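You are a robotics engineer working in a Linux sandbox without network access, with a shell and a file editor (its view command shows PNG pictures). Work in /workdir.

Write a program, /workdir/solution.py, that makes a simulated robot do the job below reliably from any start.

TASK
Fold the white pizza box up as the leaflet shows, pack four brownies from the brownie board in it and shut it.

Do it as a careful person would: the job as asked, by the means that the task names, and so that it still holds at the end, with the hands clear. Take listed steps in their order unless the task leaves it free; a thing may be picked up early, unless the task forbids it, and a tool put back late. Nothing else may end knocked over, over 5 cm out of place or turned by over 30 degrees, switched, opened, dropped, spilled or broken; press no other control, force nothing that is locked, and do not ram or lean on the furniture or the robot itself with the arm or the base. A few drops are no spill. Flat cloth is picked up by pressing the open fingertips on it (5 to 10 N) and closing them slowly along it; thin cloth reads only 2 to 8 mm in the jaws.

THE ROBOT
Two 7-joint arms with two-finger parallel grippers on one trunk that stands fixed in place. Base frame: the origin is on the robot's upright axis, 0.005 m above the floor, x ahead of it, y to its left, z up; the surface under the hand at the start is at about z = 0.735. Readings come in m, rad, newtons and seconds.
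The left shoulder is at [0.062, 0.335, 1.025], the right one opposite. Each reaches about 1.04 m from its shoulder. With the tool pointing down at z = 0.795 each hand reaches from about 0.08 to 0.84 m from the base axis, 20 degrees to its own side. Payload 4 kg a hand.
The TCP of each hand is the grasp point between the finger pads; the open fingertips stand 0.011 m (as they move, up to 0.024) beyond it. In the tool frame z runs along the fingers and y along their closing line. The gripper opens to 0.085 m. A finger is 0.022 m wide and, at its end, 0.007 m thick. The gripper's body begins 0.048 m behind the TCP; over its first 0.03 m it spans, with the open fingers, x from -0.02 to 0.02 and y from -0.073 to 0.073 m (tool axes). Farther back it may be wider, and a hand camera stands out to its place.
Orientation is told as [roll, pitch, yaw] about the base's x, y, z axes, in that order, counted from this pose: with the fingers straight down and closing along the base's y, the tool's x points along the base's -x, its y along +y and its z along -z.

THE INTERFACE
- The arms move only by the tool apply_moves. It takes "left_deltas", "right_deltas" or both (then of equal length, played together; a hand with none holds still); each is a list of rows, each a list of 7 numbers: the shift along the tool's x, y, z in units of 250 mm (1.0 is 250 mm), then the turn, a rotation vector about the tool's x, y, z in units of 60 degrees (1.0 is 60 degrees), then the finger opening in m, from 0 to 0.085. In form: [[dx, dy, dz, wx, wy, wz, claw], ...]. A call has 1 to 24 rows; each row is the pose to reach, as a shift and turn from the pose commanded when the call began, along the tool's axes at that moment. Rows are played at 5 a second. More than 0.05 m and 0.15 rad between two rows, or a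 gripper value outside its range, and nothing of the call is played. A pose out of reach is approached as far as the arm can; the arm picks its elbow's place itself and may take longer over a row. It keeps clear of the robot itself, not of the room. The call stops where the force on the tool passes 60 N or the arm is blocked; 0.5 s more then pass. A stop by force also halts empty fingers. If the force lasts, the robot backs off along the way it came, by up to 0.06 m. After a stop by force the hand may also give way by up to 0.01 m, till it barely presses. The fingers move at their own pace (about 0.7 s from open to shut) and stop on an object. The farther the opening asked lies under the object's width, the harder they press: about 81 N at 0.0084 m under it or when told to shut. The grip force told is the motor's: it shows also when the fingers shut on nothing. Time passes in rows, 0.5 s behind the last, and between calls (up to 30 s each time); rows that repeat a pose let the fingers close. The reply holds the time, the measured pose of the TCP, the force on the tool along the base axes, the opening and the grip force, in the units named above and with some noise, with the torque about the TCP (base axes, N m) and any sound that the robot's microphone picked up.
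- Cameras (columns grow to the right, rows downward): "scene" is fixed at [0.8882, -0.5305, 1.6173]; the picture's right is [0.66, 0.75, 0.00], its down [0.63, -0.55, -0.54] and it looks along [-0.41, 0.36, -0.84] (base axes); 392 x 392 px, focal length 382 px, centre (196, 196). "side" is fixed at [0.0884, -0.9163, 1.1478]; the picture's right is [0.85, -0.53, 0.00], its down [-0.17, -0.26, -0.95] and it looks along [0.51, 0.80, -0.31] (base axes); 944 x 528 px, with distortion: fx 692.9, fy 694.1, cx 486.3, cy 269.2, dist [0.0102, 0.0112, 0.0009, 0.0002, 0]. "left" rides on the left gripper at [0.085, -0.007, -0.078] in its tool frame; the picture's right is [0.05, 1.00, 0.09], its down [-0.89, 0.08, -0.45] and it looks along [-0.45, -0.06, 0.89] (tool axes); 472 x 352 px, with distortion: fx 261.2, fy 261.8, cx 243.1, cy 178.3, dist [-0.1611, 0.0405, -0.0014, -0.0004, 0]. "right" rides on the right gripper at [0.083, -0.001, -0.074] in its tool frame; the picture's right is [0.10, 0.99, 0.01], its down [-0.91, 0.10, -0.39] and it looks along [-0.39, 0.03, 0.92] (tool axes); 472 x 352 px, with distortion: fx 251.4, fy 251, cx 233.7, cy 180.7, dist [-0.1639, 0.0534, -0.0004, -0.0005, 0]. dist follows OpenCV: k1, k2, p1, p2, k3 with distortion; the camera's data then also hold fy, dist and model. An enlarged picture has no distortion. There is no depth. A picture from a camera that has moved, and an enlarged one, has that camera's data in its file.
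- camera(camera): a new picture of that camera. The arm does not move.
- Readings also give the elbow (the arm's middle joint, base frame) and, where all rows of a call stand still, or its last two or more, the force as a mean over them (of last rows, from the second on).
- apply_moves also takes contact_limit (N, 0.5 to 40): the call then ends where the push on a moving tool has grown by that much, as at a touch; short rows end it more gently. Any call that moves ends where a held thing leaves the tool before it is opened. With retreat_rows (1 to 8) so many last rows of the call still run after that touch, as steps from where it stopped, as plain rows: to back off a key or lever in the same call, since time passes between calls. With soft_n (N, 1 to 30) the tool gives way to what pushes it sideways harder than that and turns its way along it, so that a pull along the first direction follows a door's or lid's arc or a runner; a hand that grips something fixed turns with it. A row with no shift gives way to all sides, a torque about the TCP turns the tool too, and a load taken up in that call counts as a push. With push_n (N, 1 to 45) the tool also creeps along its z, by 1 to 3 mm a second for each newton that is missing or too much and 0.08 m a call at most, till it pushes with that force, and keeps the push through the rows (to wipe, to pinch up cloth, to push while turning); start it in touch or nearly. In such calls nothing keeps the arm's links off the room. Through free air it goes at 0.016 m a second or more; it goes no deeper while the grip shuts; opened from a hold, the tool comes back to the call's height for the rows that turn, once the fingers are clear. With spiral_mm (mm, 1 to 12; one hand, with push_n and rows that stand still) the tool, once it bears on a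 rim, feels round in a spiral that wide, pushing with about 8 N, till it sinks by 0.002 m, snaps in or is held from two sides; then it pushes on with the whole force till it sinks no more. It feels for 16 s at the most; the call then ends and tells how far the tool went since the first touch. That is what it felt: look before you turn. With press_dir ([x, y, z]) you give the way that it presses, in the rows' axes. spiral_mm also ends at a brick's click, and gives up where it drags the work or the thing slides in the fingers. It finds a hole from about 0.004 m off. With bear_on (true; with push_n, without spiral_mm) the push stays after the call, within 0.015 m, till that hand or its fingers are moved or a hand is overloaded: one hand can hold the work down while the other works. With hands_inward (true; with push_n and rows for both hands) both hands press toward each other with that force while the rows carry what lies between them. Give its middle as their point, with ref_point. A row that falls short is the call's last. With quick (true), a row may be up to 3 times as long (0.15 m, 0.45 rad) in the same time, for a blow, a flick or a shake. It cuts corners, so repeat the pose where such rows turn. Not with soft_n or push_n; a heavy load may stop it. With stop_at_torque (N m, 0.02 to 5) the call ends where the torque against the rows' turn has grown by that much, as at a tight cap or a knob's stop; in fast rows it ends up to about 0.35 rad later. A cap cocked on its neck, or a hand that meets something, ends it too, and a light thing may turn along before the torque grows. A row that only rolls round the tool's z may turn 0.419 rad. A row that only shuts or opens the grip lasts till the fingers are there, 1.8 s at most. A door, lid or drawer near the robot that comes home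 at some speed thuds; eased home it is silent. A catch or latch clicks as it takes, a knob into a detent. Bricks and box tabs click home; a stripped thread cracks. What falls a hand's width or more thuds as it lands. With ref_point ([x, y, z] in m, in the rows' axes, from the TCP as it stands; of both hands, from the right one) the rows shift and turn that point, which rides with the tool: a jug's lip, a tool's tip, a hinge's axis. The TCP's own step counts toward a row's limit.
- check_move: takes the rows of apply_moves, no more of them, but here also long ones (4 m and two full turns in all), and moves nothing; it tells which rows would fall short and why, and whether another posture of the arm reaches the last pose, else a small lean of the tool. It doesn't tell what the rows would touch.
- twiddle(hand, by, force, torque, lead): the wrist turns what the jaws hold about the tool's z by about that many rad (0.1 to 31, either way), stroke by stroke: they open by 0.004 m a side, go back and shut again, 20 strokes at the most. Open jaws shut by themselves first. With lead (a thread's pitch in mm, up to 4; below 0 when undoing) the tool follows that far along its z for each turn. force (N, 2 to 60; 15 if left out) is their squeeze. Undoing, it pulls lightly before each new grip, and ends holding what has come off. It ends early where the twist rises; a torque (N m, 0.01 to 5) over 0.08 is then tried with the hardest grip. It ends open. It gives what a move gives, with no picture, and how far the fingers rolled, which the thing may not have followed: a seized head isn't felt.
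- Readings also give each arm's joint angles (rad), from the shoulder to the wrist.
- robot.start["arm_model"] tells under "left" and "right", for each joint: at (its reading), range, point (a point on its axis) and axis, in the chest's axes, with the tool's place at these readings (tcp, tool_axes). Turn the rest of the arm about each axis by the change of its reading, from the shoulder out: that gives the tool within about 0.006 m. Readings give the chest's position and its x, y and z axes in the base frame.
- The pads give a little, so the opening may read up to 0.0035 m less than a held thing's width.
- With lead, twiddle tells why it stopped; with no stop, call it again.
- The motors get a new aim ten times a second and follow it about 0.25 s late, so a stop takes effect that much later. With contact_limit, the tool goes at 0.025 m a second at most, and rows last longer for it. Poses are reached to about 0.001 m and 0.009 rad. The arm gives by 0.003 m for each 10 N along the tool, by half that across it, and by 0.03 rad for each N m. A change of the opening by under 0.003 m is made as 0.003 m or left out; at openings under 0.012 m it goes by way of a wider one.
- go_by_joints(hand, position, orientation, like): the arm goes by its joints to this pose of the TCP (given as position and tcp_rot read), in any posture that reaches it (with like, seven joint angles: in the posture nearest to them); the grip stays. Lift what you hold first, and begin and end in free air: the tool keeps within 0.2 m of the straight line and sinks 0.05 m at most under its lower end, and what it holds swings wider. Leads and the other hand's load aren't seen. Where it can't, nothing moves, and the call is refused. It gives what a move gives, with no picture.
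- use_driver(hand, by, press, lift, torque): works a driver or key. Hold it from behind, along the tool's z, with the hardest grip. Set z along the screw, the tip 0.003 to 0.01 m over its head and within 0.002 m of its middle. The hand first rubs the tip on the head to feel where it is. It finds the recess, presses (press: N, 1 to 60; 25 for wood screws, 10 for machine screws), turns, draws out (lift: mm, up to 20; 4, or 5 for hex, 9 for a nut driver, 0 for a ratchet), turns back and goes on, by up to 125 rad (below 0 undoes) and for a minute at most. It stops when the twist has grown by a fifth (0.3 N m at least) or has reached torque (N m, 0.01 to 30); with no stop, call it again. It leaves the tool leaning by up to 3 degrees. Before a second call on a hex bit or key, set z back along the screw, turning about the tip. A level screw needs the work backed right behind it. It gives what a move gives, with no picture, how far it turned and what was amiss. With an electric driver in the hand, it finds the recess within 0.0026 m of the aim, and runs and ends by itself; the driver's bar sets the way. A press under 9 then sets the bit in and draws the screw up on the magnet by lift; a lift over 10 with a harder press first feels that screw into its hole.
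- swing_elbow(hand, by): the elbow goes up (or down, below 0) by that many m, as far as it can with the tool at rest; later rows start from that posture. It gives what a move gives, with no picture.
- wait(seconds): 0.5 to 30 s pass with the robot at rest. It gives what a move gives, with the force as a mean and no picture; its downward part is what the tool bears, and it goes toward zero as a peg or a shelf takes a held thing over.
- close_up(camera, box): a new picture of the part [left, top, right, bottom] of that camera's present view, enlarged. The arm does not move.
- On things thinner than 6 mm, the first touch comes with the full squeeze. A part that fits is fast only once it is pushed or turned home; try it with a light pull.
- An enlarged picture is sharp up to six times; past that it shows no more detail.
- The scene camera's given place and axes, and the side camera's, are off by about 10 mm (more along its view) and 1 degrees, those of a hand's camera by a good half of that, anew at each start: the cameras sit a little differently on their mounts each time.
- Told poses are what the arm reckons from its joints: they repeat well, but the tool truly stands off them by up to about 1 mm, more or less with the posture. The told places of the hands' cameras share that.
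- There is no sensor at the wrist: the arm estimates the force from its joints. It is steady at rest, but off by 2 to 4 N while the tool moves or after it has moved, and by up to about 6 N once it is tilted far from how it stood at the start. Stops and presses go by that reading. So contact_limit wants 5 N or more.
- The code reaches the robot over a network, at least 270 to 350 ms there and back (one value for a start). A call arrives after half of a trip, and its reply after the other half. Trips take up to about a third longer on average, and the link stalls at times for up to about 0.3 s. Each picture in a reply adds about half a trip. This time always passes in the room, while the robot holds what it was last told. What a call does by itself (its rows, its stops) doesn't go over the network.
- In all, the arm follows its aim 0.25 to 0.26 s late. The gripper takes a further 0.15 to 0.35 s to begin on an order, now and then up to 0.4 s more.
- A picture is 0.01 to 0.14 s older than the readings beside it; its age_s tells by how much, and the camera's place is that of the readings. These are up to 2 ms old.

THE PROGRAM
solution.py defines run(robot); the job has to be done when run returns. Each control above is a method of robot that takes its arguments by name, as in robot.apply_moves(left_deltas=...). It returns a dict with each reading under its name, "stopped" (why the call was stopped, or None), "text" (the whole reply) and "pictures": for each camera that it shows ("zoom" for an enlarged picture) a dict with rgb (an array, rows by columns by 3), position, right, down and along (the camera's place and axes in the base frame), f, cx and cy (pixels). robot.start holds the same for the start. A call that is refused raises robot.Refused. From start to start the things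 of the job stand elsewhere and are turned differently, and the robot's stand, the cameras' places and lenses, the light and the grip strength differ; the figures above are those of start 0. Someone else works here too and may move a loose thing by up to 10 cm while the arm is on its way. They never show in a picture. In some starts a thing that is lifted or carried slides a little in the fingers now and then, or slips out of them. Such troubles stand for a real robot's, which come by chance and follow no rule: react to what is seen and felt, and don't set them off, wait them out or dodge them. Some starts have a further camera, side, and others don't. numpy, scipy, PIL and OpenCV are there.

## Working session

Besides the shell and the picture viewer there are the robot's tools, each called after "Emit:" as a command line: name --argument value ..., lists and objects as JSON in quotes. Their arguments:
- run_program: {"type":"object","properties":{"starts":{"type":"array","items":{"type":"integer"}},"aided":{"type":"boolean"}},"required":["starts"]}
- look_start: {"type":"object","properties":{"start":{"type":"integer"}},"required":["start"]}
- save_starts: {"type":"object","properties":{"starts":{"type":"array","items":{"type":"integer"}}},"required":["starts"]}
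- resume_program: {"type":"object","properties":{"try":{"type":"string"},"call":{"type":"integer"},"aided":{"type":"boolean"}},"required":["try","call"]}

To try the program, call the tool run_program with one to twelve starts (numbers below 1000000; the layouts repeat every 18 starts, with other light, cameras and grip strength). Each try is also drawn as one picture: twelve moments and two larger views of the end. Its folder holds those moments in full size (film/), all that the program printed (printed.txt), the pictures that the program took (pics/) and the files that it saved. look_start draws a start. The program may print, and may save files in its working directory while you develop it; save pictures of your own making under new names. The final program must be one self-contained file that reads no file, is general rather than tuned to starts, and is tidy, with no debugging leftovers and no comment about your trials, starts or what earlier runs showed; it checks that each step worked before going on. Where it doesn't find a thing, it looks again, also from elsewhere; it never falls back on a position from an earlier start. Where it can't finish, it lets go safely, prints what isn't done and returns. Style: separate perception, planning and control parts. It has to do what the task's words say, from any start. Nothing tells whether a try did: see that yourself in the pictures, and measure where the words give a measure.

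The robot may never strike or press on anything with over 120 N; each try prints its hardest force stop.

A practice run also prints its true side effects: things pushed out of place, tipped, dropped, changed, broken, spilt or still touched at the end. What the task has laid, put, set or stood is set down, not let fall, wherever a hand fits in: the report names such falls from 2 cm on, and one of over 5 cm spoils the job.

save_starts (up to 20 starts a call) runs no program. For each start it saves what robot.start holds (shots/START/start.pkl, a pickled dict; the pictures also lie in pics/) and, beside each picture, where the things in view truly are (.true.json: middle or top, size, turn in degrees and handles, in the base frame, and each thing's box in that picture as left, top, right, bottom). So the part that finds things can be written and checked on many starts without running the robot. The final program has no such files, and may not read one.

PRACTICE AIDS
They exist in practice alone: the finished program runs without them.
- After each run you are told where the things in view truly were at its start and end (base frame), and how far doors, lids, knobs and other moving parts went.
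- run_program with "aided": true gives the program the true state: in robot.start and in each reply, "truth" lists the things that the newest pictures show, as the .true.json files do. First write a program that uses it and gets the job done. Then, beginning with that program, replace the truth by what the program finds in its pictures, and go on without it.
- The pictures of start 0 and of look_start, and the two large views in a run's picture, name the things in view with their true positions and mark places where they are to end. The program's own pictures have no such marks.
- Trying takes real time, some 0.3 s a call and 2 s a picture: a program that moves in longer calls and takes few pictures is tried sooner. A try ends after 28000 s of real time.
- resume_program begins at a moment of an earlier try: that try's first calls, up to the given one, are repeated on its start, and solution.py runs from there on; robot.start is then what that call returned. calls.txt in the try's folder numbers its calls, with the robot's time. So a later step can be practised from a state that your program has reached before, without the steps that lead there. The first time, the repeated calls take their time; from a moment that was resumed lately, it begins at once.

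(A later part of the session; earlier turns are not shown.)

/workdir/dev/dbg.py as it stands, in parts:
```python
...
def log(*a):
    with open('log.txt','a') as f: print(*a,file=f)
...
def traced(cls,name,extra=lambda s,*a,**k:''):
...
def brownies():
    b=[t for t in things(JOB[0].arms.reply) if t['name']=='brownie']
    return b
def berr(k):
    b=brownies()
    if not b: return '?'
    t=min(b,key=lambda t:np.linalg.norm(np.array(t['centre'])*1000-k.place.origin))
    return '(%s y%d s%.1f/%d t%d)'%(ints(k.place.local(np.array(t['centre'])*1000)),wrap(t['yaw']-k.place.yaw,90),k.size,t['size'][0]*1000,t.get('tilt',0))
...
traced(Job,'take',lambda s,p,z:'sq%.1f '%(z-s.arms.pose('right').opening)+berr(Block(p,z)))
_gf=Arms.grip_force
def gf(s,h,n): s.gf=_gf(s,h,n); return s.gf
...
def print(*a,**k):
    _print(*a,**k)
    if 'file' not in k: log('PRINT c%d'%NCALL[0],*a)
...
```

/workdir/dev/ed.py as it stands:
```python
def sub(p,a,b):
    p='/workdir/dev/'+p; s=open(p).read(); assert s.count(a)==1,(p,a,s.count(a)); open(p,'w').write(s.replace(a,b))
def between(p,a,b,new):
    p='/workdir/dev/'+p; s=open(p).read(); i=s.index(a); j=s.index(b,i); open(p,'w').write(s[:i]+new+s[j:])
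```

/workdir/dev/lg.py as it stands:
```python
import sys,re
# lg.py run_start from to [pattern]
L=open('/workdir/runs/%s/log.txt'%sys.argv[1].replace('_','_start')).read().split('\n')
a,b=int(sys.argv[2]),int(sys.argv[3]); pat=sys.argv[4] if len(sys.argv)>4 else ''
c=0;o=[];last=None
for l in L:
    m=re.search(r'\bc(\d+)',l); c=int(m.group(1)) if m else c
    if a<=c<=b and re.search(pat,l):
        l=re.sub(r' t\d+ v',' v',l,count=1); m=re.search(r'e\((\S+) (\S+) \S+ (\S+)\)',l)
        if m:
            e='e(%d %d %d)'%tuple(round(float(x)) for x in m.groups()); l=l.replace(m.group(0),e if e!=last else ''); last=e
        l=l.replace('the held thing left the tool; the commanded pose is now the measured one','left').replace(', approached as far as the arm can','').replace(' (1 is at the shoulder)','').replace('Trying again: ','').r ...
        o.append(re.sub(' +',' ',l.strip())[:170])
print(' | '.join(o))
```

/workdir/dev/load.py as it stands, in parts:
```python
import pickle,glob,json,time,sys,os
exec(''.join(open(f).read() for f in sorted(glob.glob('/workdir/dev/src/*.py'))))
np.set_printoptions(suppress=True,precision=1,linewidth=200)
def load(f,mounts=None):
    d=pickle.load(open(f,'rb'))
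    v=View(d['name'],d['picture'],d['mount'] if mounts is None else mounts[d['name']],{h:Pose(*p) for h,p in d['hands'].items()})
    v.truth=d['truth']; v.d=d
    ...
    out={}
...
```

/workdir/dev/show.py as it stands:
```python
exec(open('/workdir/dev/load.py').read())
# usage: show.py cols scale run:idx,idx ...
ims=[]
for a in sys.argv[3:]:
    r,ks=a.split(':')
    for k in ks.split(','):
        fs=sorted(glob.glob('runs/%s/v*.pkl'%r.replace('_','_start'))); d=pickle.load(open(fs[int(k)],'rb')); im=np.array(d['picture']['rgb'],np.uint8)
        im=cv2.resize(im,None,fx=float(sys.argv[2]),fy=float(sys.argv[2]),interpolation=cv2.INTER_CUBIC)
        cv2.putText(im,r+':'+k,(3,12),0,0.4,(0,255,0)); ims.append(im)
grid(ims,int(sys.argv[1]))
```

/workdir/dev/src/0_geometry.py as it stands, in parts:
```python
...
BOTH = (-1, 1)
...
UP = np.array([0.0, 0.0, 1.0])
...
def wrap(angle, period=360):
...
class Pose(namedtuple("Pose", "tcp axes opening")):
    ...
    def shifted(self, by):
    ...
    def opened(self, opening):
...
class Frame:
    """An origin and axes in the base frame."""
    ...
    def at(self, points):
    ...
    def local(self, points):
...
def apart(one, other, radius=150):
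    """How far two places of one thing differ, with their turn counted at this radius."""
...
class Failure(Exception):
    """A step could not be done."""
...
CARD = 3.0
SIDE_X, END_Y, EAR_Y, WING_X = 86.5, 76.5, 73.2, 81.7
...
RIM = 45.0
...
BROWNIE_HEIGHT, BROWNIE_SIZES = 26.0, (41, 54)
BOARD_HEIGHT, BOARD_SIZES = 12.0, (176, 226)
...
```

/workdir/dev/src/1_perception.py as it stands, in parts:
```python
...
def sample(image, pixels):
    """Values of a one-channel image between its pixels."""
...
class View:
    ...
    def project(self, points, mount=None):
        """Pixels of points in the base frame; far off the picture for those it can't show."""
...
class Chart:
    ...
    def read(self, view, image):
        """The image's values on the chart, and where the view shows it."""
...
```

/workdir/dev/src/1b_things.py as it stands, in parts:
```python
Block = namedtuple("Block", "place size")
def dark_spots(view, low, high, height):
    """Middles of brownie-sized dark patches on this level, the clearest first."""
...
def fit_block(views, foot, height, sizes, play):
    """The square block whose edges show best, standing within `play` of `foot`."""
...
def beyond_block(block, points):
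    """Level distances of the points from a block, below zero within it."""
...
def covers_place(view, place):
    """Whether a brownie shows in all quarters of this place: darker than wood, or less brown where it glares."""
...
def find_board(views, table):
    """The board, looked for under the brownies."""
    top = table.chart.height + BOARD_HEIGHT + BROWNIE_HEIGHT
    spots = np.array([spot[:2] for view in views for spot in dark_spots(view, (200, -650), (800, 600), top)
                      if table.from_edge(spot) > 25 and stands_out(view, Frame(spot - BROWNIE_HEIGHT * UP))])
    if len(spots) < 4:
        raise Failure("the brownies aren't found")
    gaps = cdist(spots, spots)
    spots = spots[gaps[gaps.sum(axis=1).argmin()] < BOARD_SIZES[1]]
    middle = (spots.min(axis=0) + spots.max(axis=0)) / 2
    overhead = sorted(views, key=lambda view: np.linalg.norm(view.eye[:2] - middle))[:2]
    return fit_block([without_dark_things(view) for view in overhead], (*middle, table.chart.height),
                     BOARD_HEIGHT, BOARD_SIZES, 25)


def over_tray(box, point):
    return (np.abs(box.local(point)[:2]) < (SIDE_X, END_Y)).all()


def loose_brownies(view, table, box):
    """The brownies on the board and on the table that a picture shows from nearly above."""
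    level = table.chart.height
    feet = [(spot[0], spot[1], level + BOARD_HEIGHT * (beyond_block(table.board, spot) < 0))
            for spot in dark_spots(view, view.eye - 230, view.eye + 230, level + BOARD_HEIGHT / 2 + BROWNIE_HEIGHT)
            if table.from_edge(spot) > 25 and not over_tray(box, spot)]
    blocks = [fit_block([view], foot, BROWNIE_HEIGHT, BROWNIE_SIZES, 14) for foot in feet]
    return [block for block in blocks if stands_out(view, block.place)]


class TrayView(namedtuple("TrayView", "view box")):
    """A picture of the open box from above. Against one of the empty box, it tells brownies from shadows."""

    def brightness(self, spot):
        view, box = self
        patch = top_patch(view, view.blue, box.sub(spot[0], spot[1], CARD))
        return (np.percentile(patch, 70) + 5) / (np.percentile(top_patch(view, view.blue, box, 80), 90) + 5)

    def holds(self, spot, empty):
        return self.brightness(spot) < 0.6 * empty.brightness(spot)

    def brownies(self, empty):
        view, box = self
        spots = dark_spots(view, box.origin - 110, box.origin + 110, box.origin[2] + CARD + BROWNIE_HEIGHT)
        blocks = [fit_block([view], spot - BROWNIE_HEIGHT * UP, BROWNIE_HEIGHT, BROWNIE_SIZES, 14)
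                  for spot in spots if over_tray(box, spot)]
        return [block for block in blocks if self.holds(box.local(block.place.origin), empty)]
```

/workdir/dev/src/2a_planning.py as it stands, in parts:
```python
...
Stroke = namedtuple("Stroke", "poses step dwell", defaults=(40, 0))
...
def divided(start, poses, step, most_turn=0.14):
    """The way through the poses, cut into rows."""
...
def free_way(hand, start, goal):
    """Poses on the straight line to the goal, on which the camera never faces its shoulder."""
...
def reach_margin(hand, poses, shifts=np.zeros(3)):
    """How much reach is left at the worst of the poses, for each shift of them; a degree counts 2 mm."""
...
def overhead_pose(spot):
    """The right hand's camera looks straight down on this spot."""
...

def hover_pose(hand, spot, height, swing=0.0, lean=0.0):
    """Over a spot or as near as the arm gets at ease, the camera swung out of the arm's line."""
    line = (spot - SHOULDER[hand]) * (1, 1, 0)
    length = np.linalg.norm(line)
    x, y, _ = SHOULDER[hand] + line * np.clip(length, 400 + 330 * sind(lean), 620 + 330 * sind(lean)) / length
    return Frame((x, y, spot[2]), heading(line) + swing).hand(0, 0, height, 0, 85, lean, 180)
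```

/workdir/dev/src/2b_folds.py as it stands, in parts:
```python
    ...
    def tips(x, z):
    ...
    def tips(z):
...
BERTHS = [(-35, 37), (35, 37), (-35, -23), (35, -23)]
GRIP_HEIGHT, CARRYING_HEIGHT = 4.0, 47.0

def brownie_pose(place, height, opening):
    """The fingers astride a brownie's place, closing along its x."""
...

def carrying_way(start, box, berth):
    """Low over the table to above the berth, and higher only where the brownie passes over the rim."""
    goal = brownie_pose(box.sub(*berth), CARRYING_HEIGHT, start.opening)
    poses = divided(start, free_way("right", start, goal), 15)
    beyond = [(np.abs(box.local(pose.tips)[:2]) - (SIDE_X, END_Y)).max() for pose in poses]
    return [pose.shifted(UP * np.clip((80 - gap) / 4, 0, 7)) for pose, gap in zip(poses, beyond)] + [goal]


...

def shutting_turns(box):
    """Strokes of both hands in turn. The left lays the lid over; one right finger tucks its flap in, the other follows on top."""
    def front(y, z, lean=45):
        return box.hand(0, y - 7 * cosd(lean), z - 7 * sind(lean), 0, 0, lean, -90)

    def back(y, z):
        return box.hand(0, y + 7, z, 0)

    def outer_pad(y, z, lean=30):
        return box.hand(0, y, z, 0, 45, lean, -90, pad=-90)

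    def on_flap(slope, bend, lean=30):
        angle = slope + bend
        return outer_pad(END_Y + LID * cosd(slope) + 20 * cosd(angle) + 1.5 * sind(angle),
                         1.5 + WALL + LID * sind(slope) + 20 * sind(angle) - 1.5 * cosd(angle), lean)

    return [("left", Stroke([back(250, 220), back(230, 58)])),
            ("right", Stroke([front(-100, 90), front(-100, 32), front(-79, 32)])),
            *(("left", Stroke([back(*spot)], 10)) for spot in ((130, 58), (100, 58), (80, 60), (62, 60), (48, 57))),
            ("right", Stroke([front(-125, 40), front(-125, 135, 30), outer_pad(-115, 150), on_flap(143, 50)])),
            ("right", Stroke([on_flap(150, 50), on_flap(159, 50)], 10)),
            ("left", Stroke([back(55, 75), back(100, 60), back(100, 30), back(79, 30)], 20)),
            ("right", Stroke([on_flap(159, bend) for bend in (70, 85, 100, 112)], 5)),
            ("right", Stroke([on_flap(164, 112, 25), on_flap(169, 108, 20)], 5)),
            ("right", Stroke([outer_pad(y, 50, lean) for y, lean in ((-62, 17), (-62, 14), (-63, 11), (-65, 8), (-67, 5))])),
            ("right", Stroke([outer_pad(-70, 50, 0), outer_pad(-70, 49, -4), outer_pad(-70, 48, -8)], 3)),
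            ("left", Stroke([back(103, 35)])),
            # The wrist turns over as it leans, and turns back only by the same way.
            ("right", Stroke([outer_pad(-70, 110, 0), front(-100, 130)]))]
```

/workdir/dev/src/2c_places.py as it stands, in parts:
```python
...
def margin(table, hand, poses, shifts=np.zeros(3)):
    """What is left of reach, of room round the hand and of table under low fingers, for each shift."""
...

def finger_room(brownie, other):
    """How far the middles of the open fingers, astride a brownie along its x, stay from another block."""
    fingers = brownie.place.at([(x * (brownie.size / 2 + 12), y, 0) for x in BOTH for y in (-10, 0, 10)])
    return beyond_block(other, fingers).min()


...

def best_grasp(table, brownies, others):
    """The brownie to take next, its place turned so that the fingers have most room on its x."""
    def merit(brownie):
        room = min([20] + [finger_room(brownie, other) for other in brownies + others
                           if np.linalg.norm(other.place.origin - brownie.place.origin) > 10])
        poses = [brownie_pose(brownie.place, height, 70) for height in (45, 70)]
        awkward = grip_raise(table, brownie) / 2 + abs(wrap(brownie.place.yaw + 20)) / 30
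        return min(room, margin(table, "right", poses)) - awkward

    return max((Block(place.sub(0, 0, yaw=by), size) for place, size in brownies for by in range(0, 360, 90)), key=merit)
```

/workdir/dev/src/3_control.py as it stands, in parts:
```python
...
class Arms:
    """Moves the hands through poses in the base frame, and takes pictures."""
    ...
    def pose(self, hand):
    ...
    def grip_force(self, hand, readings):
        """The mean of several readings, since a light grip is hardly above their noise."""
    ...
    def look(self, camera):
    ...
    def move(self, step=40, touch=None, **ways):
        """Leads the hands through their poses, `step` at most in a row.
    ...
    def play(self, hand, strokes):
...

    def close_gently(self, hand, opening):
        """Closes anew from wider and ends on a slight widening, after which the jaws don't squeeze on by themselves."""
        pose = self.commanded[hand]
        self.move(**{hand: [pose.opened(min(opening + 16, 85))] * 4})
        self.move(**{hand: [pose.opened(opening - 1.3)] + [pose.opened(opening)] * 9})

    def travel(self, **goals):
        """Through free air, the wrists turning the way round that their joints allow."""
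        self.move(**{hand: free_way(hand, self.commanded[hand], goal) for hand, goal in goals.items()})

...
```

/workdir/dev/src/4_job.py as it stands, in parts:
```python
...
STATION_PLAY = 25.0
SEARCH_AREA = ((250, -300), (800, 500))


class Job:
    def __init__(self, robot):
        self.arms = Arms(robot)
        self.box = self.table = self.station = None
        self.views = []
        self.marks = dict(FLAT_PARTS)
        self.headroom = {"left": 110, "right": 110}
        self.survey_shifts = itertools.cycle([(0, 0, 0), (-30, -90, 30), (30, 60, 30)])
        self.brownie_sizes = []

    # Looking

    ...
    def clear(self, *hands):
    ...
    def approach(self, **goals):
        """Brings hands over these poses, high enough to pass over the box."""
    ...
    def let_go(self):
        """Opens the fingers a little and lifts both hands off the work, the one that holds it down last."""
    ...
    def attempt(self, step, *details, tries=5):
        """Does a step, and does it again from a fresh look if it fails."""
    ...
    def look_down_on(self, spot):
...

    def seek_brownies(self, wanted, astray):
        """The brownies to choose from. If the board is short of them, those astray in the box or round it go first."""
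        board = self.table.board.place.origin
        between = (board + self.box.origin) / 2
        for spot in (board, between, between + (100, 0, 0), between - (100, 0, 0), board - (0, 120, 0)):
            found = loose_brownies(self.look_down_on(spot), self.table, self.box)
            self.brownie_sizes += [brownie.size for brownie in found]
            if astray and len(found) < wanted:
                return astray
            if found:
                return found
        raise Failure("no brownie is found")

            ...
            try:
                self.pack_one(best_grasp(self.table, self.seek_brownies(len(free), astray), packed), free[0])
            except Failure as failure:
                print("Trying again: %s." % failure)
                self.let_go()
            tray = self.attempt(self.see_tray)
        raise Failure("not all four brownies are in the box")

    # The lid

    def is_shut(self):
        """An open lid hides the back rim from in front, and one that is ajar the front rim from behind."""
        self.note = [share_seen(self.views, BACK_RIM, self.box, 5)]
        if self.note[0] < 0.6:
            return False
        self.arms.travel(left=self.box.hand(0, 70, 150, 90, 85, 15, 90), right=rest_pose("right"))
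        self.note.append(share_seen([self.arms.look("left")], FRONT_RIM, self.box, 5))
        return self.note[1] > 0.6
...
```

```bash
cd /workdir; cat > /tmp/e.py <<'E'
exec(open('dev/ed.py').read())
sub('src/1b_things.py',"dark_spots(view, (200, -650), (800, 600), top)","dark_spots(view, view.eye - 230, view.eye + 230, top)")
sub('src/1b_things.py',"""def over_tray(box, point):
    return (np.abs(box.local(point)[:2]) < (SIDE_X, END_Y)).all()
""","""def tray_block(box):
    return Block(box, np.array([2 * SIDE_X + CARD, 2 * END_Y + CARD]))


def over_tray(box, point):
    return beyond_block(tray_block(box), point) < 0
""")
sub('src/1b_things.py',"dark_spots(view, view.eye - 230, view.eye + 230, level + BOARD_HEIGHT / 2","dark_spots(view, view.eye - 130, view.eye + 130, level + BOARD_HEIGHT / 2")
sub('src/1b_things.py',"class TrayView(",'''def slip_between(before, after, place):
    """How far a brownie, first seen at this place, has stayed behind the hand whose camera took both pictures."""
    points = place.at([(x, y, BROWNIE_HEIGHT) for x in range(-14, 15) for y in range(-10, 45)])

    def pattern(view, shift):
        return np.log(sample(view.grey, view.project(points + shift)) + 6)

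    rise = after.eye - before.eye
    return min(np.arange(0, rise[2] + 1, 0.5), key=lambda slip: np.std(pattern(before, 0) - pattern(after, rise - slip * UP)))


class TrayView(''')
sub('src/2b_folds.py',"GRIP_HEIGHT, CARRYING_HEIGHT = 4.0, 47.0","GRIP_HEIGHT, LIFT = 4.0, 10.0")
between('src/2b_folds.py',"def carrying_way","def shutting_turns",'''def carrying_way(start, box, berth, obstacles):
    """To above the berth, just high enough over the table and the obstacles, given as blocks with their heights."""
    def lifted(pose):
        tops = [block.place.origin[2] + height - max(beyond_block(block, pose.tips) - 50, 0) for block, height in obstacles]
        return pose.shifted(UP * (max(box.origin[2], *tops) + LIFT + GRIP_HEIGHT - pose.tips[2]))

    goal = brownie_pose(box.sub(*berth), LIFT, start.opening)
    return [lifted(pose) for pose in [start] + divided(start, free_way("right", start, goal), 15)]


def laying_strokes(box, berth, opening):
    place = box.sub(*berth, CARD)
    return [Stroke([brownie_pose(place, height, opening) for height in (RIM, 12)], 20),
            Stroke([brownie_pose(place, 0.5, opening)], 5)]


''')
s=open('dev/src/2c_places.py').read()
i=s.index('def finger_room'); 
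import re
j=s.index('key=merit)',s.index('def best_grasp'))+len('key=merit)')
s=s[:i]+'''def fingers_round(brownie):
    """Middles of the open fingers, astride a brownie along its x."""
    return brownie.place.at([(x * (brownie.size / 2 + 12), y, 0) for x in BOTH for y in (-10, 0, 10)])


def grip_raise(table, brownie):
    """A brownie that lies at the board's foot is taken so much higher up that the fingers clear the board."""
    level = table.chart.height + BOARD_HEIGHT
    return level - brownie.place.origin[2] if beyond_block(table.board, fingers_round(brownie)).min() < 9 else 0.0


def best_grasp(table, box, brownies, others):
    """The brownie to take next, its place turned so that the fingers have most room on its x."""
    def merit(brownie):
        place, fingers = brownie.place, fingers_round(brownie)
        rooms = [beyond_block(other, fingers).min() for other in others if apart(other.place, place, 0) > 10]
        rooms += [20, np.abs(beyond_block(tray_block(box), fingers)).min(),
                  margin(table, "right", [brownie_pose(place, height, 70) for height in (45, 70)])]
        turned = abs(wrap(place.yaw - box.yaw))
        if over_tray(box, place.origin):
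            return min(rooms) - 10 * max(turned - 50, 0)
        return min(rooms) - grip_raise(table, brownie) / 2 - turned / 30 - 8 * over_tray(box, place.at((0, 50, 0)))

    return max((Block(place.sub(0, 0, yaw=by), size) for place, size in brownies for by in range(0, 360, 90)), key=merit)'''+s[j:]
open('dev/src/2c_places.py','w').write(s)
between('src/3_control.py',"    def close_gently","    def travel","")
sub('src/4_job.py',"SEARCH_AREA = ((250, -300), (800, 500))\n","""SEARCH_AREA = ((250, -300), (800, 500))

# A brownie is squeezed by a share of its width that grows with the number of slips; a quarter would break it.
SQUEEZES = (0.047, 0.047, 0.175, 0.175, 0.19, 0.19, 0.205)
""")
sub('src/4_job.py',"        self.brownie_sizes = []\n","        self.brownie_sizes = []\n        self.slips = 0\n")
between('src/4_job.py',"    def seek_brownies","    # The lid\n",'''    def seek_brownies(self, wanted):
        """The brownies outside the box: those on the board and, if it is short of them, those round about."""
        board, found = self.table.board.place.origin, []
        spots = [board, *np.linspace(board, self.box.origin, 4)[1:3]]
        spots += [spot + shift for spot in spots[::2] for shift in ((120, 0, 0), (-120, 0, 0))] + [board - (0, 120, 0)]
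        for spot in spots:
            if len(found) < wanted and reach_margin("right", [overhead_pose(spot)]) > 0 or spot is board:
                found += [brownie for brownie in loose_brownies(self.look_down_on(spot), self.table, self.box)
                          if all(apart(brownie.place, other.place, 0) > 35 for other in found)]
        self.brownie_sizes += [brownie.size for brownie in found]
        return found

    def close_in(self, brownie):
        """Hovers right over a brownie and gives its place as seen from there."""
        place = brownie.place
        for _ in range(3):
            aim, hover = place, brownie_pose(place, RIM, 85)
            self.approach(right=hover)
            self.arms.move(20, right=[hover])
            view = self.arms.look("right")
            seen = fit_block([view], aim.origin, BROWNIE_HEIGHT, BROWNIE_SIZES, 14)
            place = Frame(seen.place.origin, aim.yaw + wrap(seen.place.yaw - aim.yaw, 90))
            self.note = (brownie, Block(place, seen.size))
            if covers_place(view, place) and apart(place, aim, 25) < 10:
                return place
        raise Failure("the brownie isn't where it was")

    def take(self, place, size):
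        """Closes the fingers on a soft brownie, no farther than it needs; gives their opening."""
        def astride(opening):
            return brownie_pose(place, 0, opening)

        self.arms.move(right=[brownie_pose(place, RIM, size + 15)] * 3)
        if self.arms.move(12, touch=8, right=[astride(size + 15)]):
            raise Failure("a finger meets something beside the brownie")
        squeeze = SQUEEZES[min(self.slips, len(SQUEEZES) - 1)]
        opening = size * (1 - squeeze)
        self.arms.move(right=[astride(size + 8)] * 4)
        if squeeze == SQUEEZES[0]:
            self.arms.move(right=[astride(opening)])
            self.arms.move(right=[astride(opening)] * 9)
        else:
            # After an order that widens them a little, the jaws don't squeeze on by themselves.
            self.arms.move(right=[astride(opening - 1.3)] + [astride(opening)] * 9)
        return opening

    def lift(self, place, opening):
        """Lifts a brownie a little and watches it; one that creeps out of the fingers is set down again."""
        before = self.arms.look("right")
        self.arms.move(5, right=[brownie_pose(place, LIFT, opening)] * 20)
        self.note = slip_between(before, self.arms.look("right"), place)
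        if self.note > 2:
            self.slips += 1
            self.arms.move(5, right=[brownie_pose(place, 0, opening)])
            raise Failure("the brownie slips in the fingers")

    def expect_held(self):
        if self.arms.grip_force("right", 1) < 0.9 and self.arms.grip_force("right", 5) < 0.3:
            self.slips += 1
            raise Failure("the brownie has left the fingers")

    def pack_one(self, brownie, berth, others):
        place = self.close_in(brownie)
        size = np.median(self.brownie_sizes) + 2.5
        raised = grip_raise(self.table, Block(place, size))
        place, box = place.sub(0, 0, raised), self.box.sub(0, 0, raised)
        obstacles = [(tray_block(box), RIM), (self.table.board, BOARD_HEIGHT + raised)]
        obstacles += [(other, BROWNIE_HEIGHT + raised) for other in others if apart(other.place, brownie.place, 0) > 10]
        opening = self.take(place, size)
        self.lift(place, opening)
        self.arms.move(25, right=carrying_way(self.arms.commanded["right"], box, berth, obstacles))
        self.expect_held()
        self.arms.play("right", laying_strokes(self.box, berth, opening))
        self.arms.move(right=[self.arms.commanded["right"].opened(size + 6)] * 3)
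        self.clear("right")

    def pack(self):
        empty = tray = self.attempt(self.see_tray)
        for _ in range(18):
            free = [berth for berth in BERTHS if not tray.holds(berth, empty)]
            if not free:
                return
            packed = [Block(self.box.sub(*berth, CARD), np.mean(BROWNIE_SIZES)) for berth in BERTHS if berth not in free]
            astray = [brownie for brownie in tray.brownies(empty)
                      if all(beyond_block(other, brownie.place.origin) > 12 for other in packed)]
            try:
                loose = self.seek_brownies(len(free))
                choice, others = astray if astray and len(loose) < len(free) else loose, packed + astray + loose
                if not choice:
                    raise Failure("no brownie is found")
                self.pack_one(best_grasp(self.table, self.box, choice, others), free[0], others)
            except Failure as failure:
                print("Trying again: %s." % failure)
                self.let_go()
            tray = self.attempt(self.see_tray)
        raise Failure("not all four brownies are in the box")

''')
sub('dbg.py',"_gf=Arms.grip_force","traced(Job,'lift',lambda s,p,z:'%.1f g%.1f'%(s.note,s.arms.reply['right_grip_force'])+berr(Block(p,s.arms.pose('right').opening)))\n_gf=Arms.grip_force")
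E
python3 /tmp/e.py; grep -n 'CARRYING_HEIGHT\|finger_room' dev/src/* dev/dbg.py; sed -n '60,135p' dev/src/2c_places.py
```

```text
    holding = [pressing_pose(box, *stance) for stance in work.stances]
    gaps = arm_gaps(work.hand, poses, holding)
    return margin(table, work.hand, poses, shifts), np.array(
        [np.minimum(margin(table, OTHER[work.hand], [pose], shifts), gap) for pose, gap in zip(holding, gaps)])


def work_margin(table, box, work, shifts=np.zeros(3)):
    working, holding = work_margins(table, box, work, shifts)
    return np.minimum(working, holding.max(axis=0)) if work.stances else working


def best_stance(table, box, work):
    return work.stances[np.minimum(work_margins(table, box, work)[1], 35).argmax()]


def best_side(table, box, sides):
    """The side wall to raise next, and the work that does it with the most room."""
    options = [(side, side_work(side, hand, camera)) for side in sides
               for hand in (near_hand(side), near_hand(-side)) for camera in (90, -90)]
    return max(options, key=lambda option: min(work_margin(table, box, option[1]), 35))


def best_place(table, works, outline, yaws):
    """The place for the box that leaves these works the most room."""
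    middle = np.array([480, 160, table.chart.height])
    shifts = np.array([(x, y, 0) for x in range(-90, 140, 10) for y in range(-140, 150, 10)])
    floor = np.array([(x * SIDE_X, y * END_Y, 0) for x in BOTH for y in BOTH])
    best = (np.inf, None)
    for yaw in yaws:
        box = Frame(middle, yaw)
        card, corners = (box.at(points) + shifts[:, None] for points in (outline, floor))
        margins = [work_margin(table, box, work, shifts) for work in works]
        margins += [2 * table.clearance(card).min(axis=1) - 20, table.from_edge(card).min(axis=1) + 50,
                    2 * table.from_edge(corners).min(axis=1) + 10]
        strain = np.exp(-np.clip(margins, -300, 100) / 12).sum(axis=0)
        if strain.min() < best[0]:
            best = (strain.min(), Frame(middle + shifts[strain.argmin()], yaw))
    return best[1]


def sliding_way(table, grips, outline, start, goal):
    """The grip and the places by which the box is slid to open ground, turned there and slid to the goal."""
    pivot = (outline.min(axis=0) + outline.max(axis=0)) / 2
    first, last = start.at(pivot), goal.at(pivot)
    yaws = start.yaw + wrap(goal.yaw - start.yaw) * np.clip(np.arange(-4, 13) / 8, 0, 1)
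    best = (np.inf, None)
    for x, y in itertools.product(range(-120, 121, 30), range(-60, 181, 30)):
        via = (first + last) / 2 + (x, y, 0)
        middles = np.vstack([np.linspace(first, via, 5), [via] * 7, np.linspace(via, last, 5)])
        places = [Frame(middle, yaw).sub(*-pivot) for middle, yaw in zip(middles, yaws)]
        card = np.array([place.at(outline) for place in places])
        room = np.concatenate([table.clearance(card).min(axis=1), table.from_edge(card).min(axis=1) + 25])
        cost = np.exp(-room / 10).sum() + np.linalg.norm(np.diff(middles, axis=0), axis=1).sum() / 500
        for grip in grips:
            strain = cost + 10 * np.exp(-margin(table, grip.hand, [grip.pose(place) for place in places]) / 15)
            if strain < best[0]:
                best = (strain, (grip, places))
    return best[1]


class WallGrip(namedtuple("WallGrip", "hand x y z camera thickness")):
    """A hold on a standing wall, by which the box is slid."""

    def pose(self, box, play=-2, lift=0):
        return box.hand(self.x, self.y, self.z + lift, self.camera, self.thickness + play)


def side_grips(side):
    return [WallGrip(hand, side * SIDE_X, 0, 18, camera, CARD) for hand in HANDS for camera in (90, -90)]


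TRAY_GRIPS = [WallGrip("right", 0, 3.5 - END_Y, 31, camera, 3 * CARD) for camera in (180, 0)]


def fingers_round(brownie):
    """Middles of the open fingers, astride a brownie along its x."""
```

```bash
cd /workdir; cat > /tmp/e.py <<'E'
exec(open('dev/ed.py').read())
between('src/4_job.py',"        board, found = self.table","        self.brownie_sizes +=",'''        found = []
        for spot in search_spots(self.table.board.place.origin, self.box.origin):
            if len(found) < wanted:
                found += [brownie for brownie in loose_brownies(self.look_down_on(spot), self.table, self.box)
                          if all(apart(brownie.place, other.place, 0) > 35 for other in found)]
''')
sub('src/2a_planning.py',"def hover_pose(",'''def search_spots(board, box):
    """The board, then the way from it to the box and the ground on both sides, as far as the arm gets."""
    way = np.linspace(board, box, 4)
    beside = [spot + (shift, 0, 0) for spot in way[::2] for shift in (120, -120)] + [board - (0, 120, 0)]
    return [board] + [spot for spot in [*way[1:], *beside] if reach_margin("right", [overhead_pose(spot)]) > 0]


def hover_pose(''')
E
python3 /tmp/e.py
cat > dev/pt.py <<'E'
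# pt.py RUN starts... : resume points at the last line that matches PATTERN
import sys,re
o=[]
for s in sys.argv[3:]:
    L=[l for l in open('/workdir/runs/%s_start%s/log.txt'%(sys.argv[1],s)) if re.search(sys.argv[2],l)]
    m=re.match(r'c(\d+) t\d+ v(\d+)',L[-1]); o.append('%s_%s:%s:%s'%(sys.argv[1],s,m.group(2),m.group(1)))
print(','.join(o))
E
python3 dev/pt.py 100 see_lid 2 17 6 15 11 16 4 10; python3 dev/lg.py 100_6 395 450 'play|PRINT|!|shut'; python3 dev/lg.py 100_11 430 452 'play|PRINT|!|shut';  python3 dev/lg.py 100_15 405 430 'play|PRINT|!|shut'
```

```text
100_2:60:271,100_17:60:275,100_6:60:282,100_15:60:283,100_11:60:274,100_16:60:276,100_4:60:279,100_10:60:271
c399 v83 play l w0.0 g28 e(-1 -1 0) | c400 v83 play r w0.0 g25 | c401 v83 play l w0.0 g28 BW=49 L=56 | c402 v83 play l w0.0 g28 BW=57 L=60 | c403 v83 play l w0.0 g29 e(-1 -3 0) BW=62 | c404 v83 play l w0.0 g28 e(0 -9 0) BW=67 LBE=102 RBE=102 | c405 v83 play l w0.0 g28 e(0 -11 0) BW=73 LBE=133 RBE=136 RLW=85 | c406 v83 play r w45.1 g1 e(0 -18 -1) BW=76 LBE=114 LF=53 LLW=85 RBE=143 | c407 v83 play r w48.1 g10 LBE=92 LF=49 RBE=151 RLW=89 | c408 v83 play l w0.0 g28 BW=79 | c409 v83 play r w47.3 g7 L=57 | c410 v83 play r w52.5 g26 L=63 LBE=88 LF=38 LLW=89 RBE=105 RLW=118 | ! c411 stopped in row 3 (right hand): the force on the tool passed its limit at 60 N (the readings are from after the stop); the commanded pose is now the measured one | c411 v83 play r w52.5 g8 e(1 -19 -1) LF=29 RBE=96 RLW=109 | PRINT c411 an arm was stopped: stopped in row 3 (right hand): the force on the tool passed its limit at 60 N (the readings are from after the stop); the commanded pose is | c427 v89 play l w0.0 g27 e(0 -1 0) BW=40 | c428 v89 play r w0.0 g28 | c429 v89 play l w0.0 g27 BW=52 L=51 RBE=90 | c430 v89 play l w0.0 g28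 BW=60 L=56 | c431 v89 play l w0.0 g27 BW=67 | c432 v89 play l w0.0 g27 e(0 -5 0) BW=79 | c433 v89 play l w0.0 g27 BW=90 L=62 | c434 v89 play r w45.1 g0 | c435 v89 play r w45.1 g0 BW=86 L=75 LF=44 | c436 v89 play l w0.0 g27 BW=90 L=71 LF=52 | c437 v89 play r w46.0 g3 BW=87 L=75 LF=104 | c438 v89 play r w46.0 g2 L=83 | c439 v89 play r w46.8 g8 LF=99 | c440 v89 play r w52.1 g26 LF=95 | c441 v89 play l w0.0 g28 L=87 LF=89 | c442 v89 play r w0.0 g28 | c448 v92 is_shut [1.0,0.0] e(-1 -1 0) | PRINT c448 Stopped: the lid isn't shut. Not done: shutting the box.
c430 v83 play l w0.0 g23 e(0 0 0) BW=50 L=54 | c431 v83 play l w0.0 g23 BW=59 L=58 | c432 v83 play l w0.0 g22 e(0 -3 0) BW=63 | c433 v83 play l w0.0 g23 BW=79 L=61 | c434 v83 play l w0.0 g23 BW=90 L=63 | c435 v83 play r w44.8 g0 | c436 v83 play r w44.5 g0 BW=87 L=73 | c437 v83 play l w0.0 g23 BW=89 | c438 v83 play r w44.5 g0 e(0 -4 0) L=78 | c439 v83 play r w45.2 g1 L=87 LF=23 | c440 v83 play r w45.6 g0 | ! c441 right hand out of reach: row 5 (row 5: the arm would meet the other arm; short by 0.003 m and 0.052 rad) | c441 v83 play r w45.6 g1 | c442 v83 play l w0.0 g23 LF=20 | ! c443 stopped in row 7 (right hand): left | c444 v83 play r w0.0 g25 e(0 0 0) BW=63 L=57 LBE=88 LF=39 RBE=88 | c448 v85 is_shut [0.0] | PRINT c448 the lid isn't shut.
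c413 v85 play r w44.0 g2 e(0 0 0) | PRINT c427 the box isn't found again.
```

```bash
cd /workdir; python3 dev/lg.py 100_15 255 290 | cut -c1-900; python3 dev/lg.py 100_15 380 500 | cut -c1-2500; python3 dev/lg.py 100_11 255 275 | cut -c1-900;  python3 dev/lg.py 100_11 449 475 'play|PRINT|!|shut'; python3 dev/lg.py 100_6 220 285 | cut -c1-1500
```

```text
c255 v54 play l w24.8 g0 e(0 -1 0) | c260 v54 play l w5.6 g20 L=37 RLW=172 | c261 v54 play l w62.4 g0 | c267 v56 locate 0.96 e(1 -1 0) L=42 RLW=92 | c267 v56 see_lid 42,77,2,94,92 | c267 v56 slide_to_station 451,171,739,-30 | c273 v58 begin 2,2,36 gl0.78 BW=36 | c275 v58 play l w2.7 g31 BW=32 | c278 v58 play l w30.0 g0 e(0 0 0) LF=49 | c283 v60 locate 0.94 | c283 v60 see_lid 30,72,34,90,90 | c283 v60 slide_to_station 451,171,739,-30 | c286 v62 locate 0.94 | c286 v62 slide_to_station 451,171,739,-30
c383 v80 grip_force 3.2(0,-3,15 y0 s44.4/48 t0) e(0 0 0) | c383 v80 take sq4.1 (0,0,13 y0 s48.5/48 t0) | c384 v80 grip_force 2.1(1,-4,16 y0 s44.4/48 t0) | c386 v80 grip_force 2.6(0,-3,16 y0 s44.0/48 t0) | c388 v80 play r w44.0 g2 | c390 v80 slide_to_station 451,171,739,-30 | c393 v82 locate 0.56 | c393 v82 slide_to_station 451,171,739,-30 | c400 v85 close_in (1,0,14 y0 s46.0/48 t0)(0,0,14 y-2 s45.6/48 t0) | c408 v85 grip_force 3.5(1,-3,15 y0 s44.4/48 t0) | c408 v85 take sq4.1 (0,0,13 y0 s48.5/48 t0) | c409 v85 grip_force 1.9(1,-3,15 y0 s44.0/48 t0) | c411 v85 grip_force 1.8(1,-3,16 y0 s44.0/48 t0) | c413 v85 play r w44.0 g2 | c415 v85 slide_to_station 451,171,739,-30 | c427 v93 locate 0.51 | PRINT c427 the box isn't found again. | c441 v101 locate 0.54 | PRINT c441 the box isn't found again. | c455 v109 locate 0.54 | PRINT c455 the box isn't found again. | c469 v117 locate 0.54 | PRINT c469 the box isn't found again. | c474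 v119 locate 0.58 | c474 v119 slide_to_station 451,171,739,-30 | c477 v121 locate 0.56 | c477 v121 slide_to_station 451,171,739,-30 | c479 v122 slide_to_station 451,171,739,-30 | c481 v122 play l w0.0 g28 | c482 v122 play r w0.0 g28 | c483 v122 play l w0.0 g28 BW=50 L=54 | c484 v122 play l w0.0 g28 BW=58 L=59 | c485 v122 play l w0.0 g29 BW=65 | c486 v122 play l w0.0 g29 e(0 -7 0) BW=67 L=61 LBE=109 RBE=108 | c487 v122 play l w0.0 g28 e(0 -8 0) BW=75 L=59 LLW=84 RBE=151 RLW=83 | c488 v122 play r w45.6 g1 e(0 -15 -1) LBE=146 LF=57 RBE=146 | c489 v122 play r w48.8 g12 BW=79 LBE=153 LF=49 LLW=89 RBE=153 RLW=89 | c490 v122 play l w0.0 g29 | c491 v122 play r w48.0 g8 L=56 LBE=151 LLW=92 RBE=151 RLW=92 | c492 v122 play r w52.4 g25 L=66 LBE=96 LF=36 LLW=125 RBE=96 RLW=125 | c493 v122 play r w48.8 g9 e(1 -10 -1) BW=82 L=90 LBE=89 LF=-76 LLW=168 RBE=89 RLW=168 | c494 v122 play r w48.8 g17 e(2 -10 0) L=93 LF=-89 LLW=171 RLW=171 | c495 v122 play l w0.0 g29 e(1 -9 0) | c496 v122 play r w3.6 g31 e(1 -84 0) BW=79 L=63 LF=-7 LLW=100 RLW=101
c257 v56 locate 1.00 e(0 0 0) RLW=94 | c257 v56 see_lid 42,76,4,90,94 | c257 v56 slide_to_station 501,110,740,0 | c264 v58 begin 1,0,35 gl0.85 | c266 v58 play l w2.9 g26 | c269 v58 play l w30.0 g0 LF=48 | c274 v60 locate 1.00 | c274 v60 see_lid 36,73,46,92,94 | c274 v60 slide_to_station 501,110,740,0
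c455 v87 play l w0.0 g25 e(0 -1 0) | c456 v87 play r w0.0 g25 | c457 v87 play l w0.0 g25 | c458 v87 play l w0.0 g26 BW=61 L=55 | c459 v87 play l w0.0 g26 BW=66 L=59 | c460 v87 play l w0.0 g25 e(0 -3 0) BW=79 | c461 v87 play l w0.0 g25 BW=90 L=63 | c462 v87 play r w44.8 g0 | c463 v87 play r w44.8 g0 BW=84 L=75 LF=45 | c464 v87 play l w0.0 g26 e(0 -6 0) | c465 v87 play r w44.8 g0 BW=87 L=80 LF=48 | c466 v87 play r w44.8 g0 BW=90 L=86 LF=29 | c467 v87 play r w45.2 g0 LF=26 | ! c468 right hand out of reach: row 5 (row 5: the arm would meet the other arm; short by 0.003 m and 0.052 rad) | c468 v87 play r w45.6 g1 | c469 v87 play l w0.0 g25 | c470 v87 play r w0.0 g25 BW=61 L=56 LF=45 | c474 v89 is_shut [0.0] e(0 0 0) | PRINT c474 Stopped: the lid isn't shut. Not done: shutting the box.
c226 v50 begin 0,-1,37 gl0.95 e(-1 -1 0) BW=34 | c228 v50 play l w2.7 g30 | c231 v50 play l w24.8 g0 | c236 v50 play l w5.7 g24 e(0 -1 0) LLW=172 | c237 v50 play l w62.4 g0 | c242 v52 locate 0.99 e(0 0 0) L=42 LLW=91 | c242 v52 see_lid 39,77,0,90,-2 | c242 v52 slide_to_station 452,181,749,-30 | c242 v52 see_lid 39,77,0,90,-2 | c249 v54 begin -1,-2,36 gl0.96 | c251 v54 play l w3.2 g30 | c254 v54 play l w24.8 g0 | c259 v54 play l w5.3 g9 L=36 RLW=172 | c260 v54 play l w62.8 g0 | c266 v56 locate 0.99 e(-1 -1 0) L=42 RLW=90 | c266 v56 see_lid 36,78,-2,90,90 | c266 v56 slide_to_station 452,181,749,-30 | c272 v58 begin -1,-2,37 gl0.88 | c274 v58 play l w2.7 g30 BW=31 | c277 v58 play l w30.0 g0 LF=49 | c282 v60 locate 0.99 | c282 v60 see_lid 33,71,52,90,90 | c282 v60 slide_to_station 452,182,749,-30 | c285 v62 locate 0.99 | c285 v62 slide_to_station 452,181,749,-30
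```

```bash
cd /workdir; python3 dev/show.py 3 0.9 100_15:60,61,75,76,85,86; sed -n '/^def edge_/,/^def search_shape/p' dev/src/1_perception.py | head -130
```

```text
def edge_contrast(view, frame, ends):
    """How clearly the view shows a cut edge between these ends, on card that faces the frame's x."""
    contrasts = []
    for face in (-CARD / 2, CARD / 2):
        pixels = view.project(np.linspace(*frame.sub(face, 0).at(ends), 15))
        across = (pixels[-1] - pixels[0])[::-1] * (1, -1)
        across *= 1.2 / np.linalg.norm(across)
        step = np.log((sample(view.blue, pixels + across) + 10) / (sample(view.blue, pixels - across) + 10))
        contrasts.append(abs(np.median(step * view.shows(pixels))))
    return max(contrasts)


def side_angle(views, box, side):
    """The angle at which a side wall's cut edge shows best."""
    def clarity(angle):
        ends = [(side * (SIDE_X + SIDE * cosd(angle)), y, 1.5 + SIDE * sind(angle)) for y in (-65, 65)]
        return sum(np.sqrt(edge_contrast(view, box, ends)) for view in views)

    return max(range(0, 130, 2), key=clarity)


def cut_clarity(view, starts, ends, inside):
    """How clearly card ends, turning darker and browner, on lines between these points. It lies toward `inside`."""
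    pixels = view.project(np.linspace(starts, ends, 11))
    across = (pixels[-1] - pixels[0])[..., ::-1] * (1, -1)
    across *= ((view.project(inside) - pixels[5]) * across).sum(axis=-1, keepdims=True)
    across *= 1.6 / (np.linalg.norm(across, axis=-1, keepdims=True) + 1e-9)
    whiteness = np.log(view.blue + 10) - 2 * view.warmth
    step = (sample(whiteness, pixels + across) - sample(whiteness, pixels - across)) * view.shows(pixels)
    return np.sqrt(np.clip(np.median(step, axis=0), 0.1, None))


def front_angles(views, box):
    """The angles of the front wall and of its inner wall at which their cut edges show best."""
    wall, bend = np.mgrid[0:57:1.5, 0:112:1.5].reshape(2, -1)

    def spot(y, along, share=1.0):
        x, z = on_inner_wall(wall, bend, along, -1.5)
        return front_frame(box).at(np.column_stack([share * x, np.full(len(x), y), share * z]))

    lines = [(spot(-28, INNER_WALL), spot(28, INNER_WALL), spot(0, 35))]
    for side in BOTH:
        lines += [(spot(33 * side, INNER_WALL + 3), spot(61 * side, INNER_WALL + 3), spot(47 * side, 35)),
                  (spot(81 * side, 44), spot(84 * side, 12), spot(70 * side, 28)),
                  (spot(85 * side, 0), spot(85 * side, 0, 0.3), spot(70 * side, 0, 0.6))]
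    best = sum(cut_clarity(view, *line) for view in views for line in lines).argmax()
    return wall[best], bend[best]


def ear_contrast(views, box, side, end):
    """How clearly an ear's cut edge shows anywhere about square to its standing side wall."""
    walls = [box.sub(side * SIDE_X, end * EAR_Y, 1.5, axes=turn("y", side * lean)) for lean in range(-1, 15, 3)]
    return max(edge_contrast(view, wall.sub(0, 0, yaw=side * end * angle), [(0, end * 14, 41), (0, end * 33, 41)])
               for view, wall, angle in itertools.product(views, walls, range(63, 112, 3)))


def fold_clarity(views, crease, outline, angles):
    """How clearly a flap's cut edges show at each of these angles. The flat flap lies along the crease's x."""
    angles = np.asarray(angles, float)[:, None]
    along, normal = (cosd(a) * crease.axes[:, 0] + sind(a) * crease.axes[:, 2] for a in (angles, angles + 90))
    clarity = 0
    for view in views:
        face = crease.origin + normal * CARD / 2 * np.sign(normal @ (view.eye - crease.origin))[:, None]
        corners = [face + x * along + y * crease.axes[:, 1] for x, y in outline]
        clarity += sum(cut_clarity(view, a, b, np.mean(corners, axis=0)) for a, b in zip(corners, corners[1:]))
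    return clarity


Lid = namedtuple("Lid", "wall slope flap wings")


def lid_angles(views, box):
    """The angles of the open lid and its three flaps at which their cut edges show best."""
    angles = np.arange(-6, 115, 2)

    def best_at(wall, slope):
        lid = lid_frame(box, wall, slope).sub(0, 0, axes=turn("x", 90))
        flaps = [(lid.sub(0, LID, yaw=90), FLAP_OUTLINE)]
        flaps += [(lid.sub(side * WING_X, 0, yaw=outward(side)), WING_OUTLINE * (1, side)) for side in BOTH]
        clarity = np.array([fold_clarity(views, *flap, angles) for flap in flaps])
        flap, *wings = angles[clarity.argmax(axis=1)]
        return clarity.max(axis=1).sum(), Lid(wall, slope, flap, dict(zip(BOTH, wings)))

    fits = (best_at(wall, wall + bend) for wall in range(0, 43, 3) for bend in np.arange(0.7 * wall, 52, 1.5))
    return max(fits, key=lambda fit: fit[0])[1]
```

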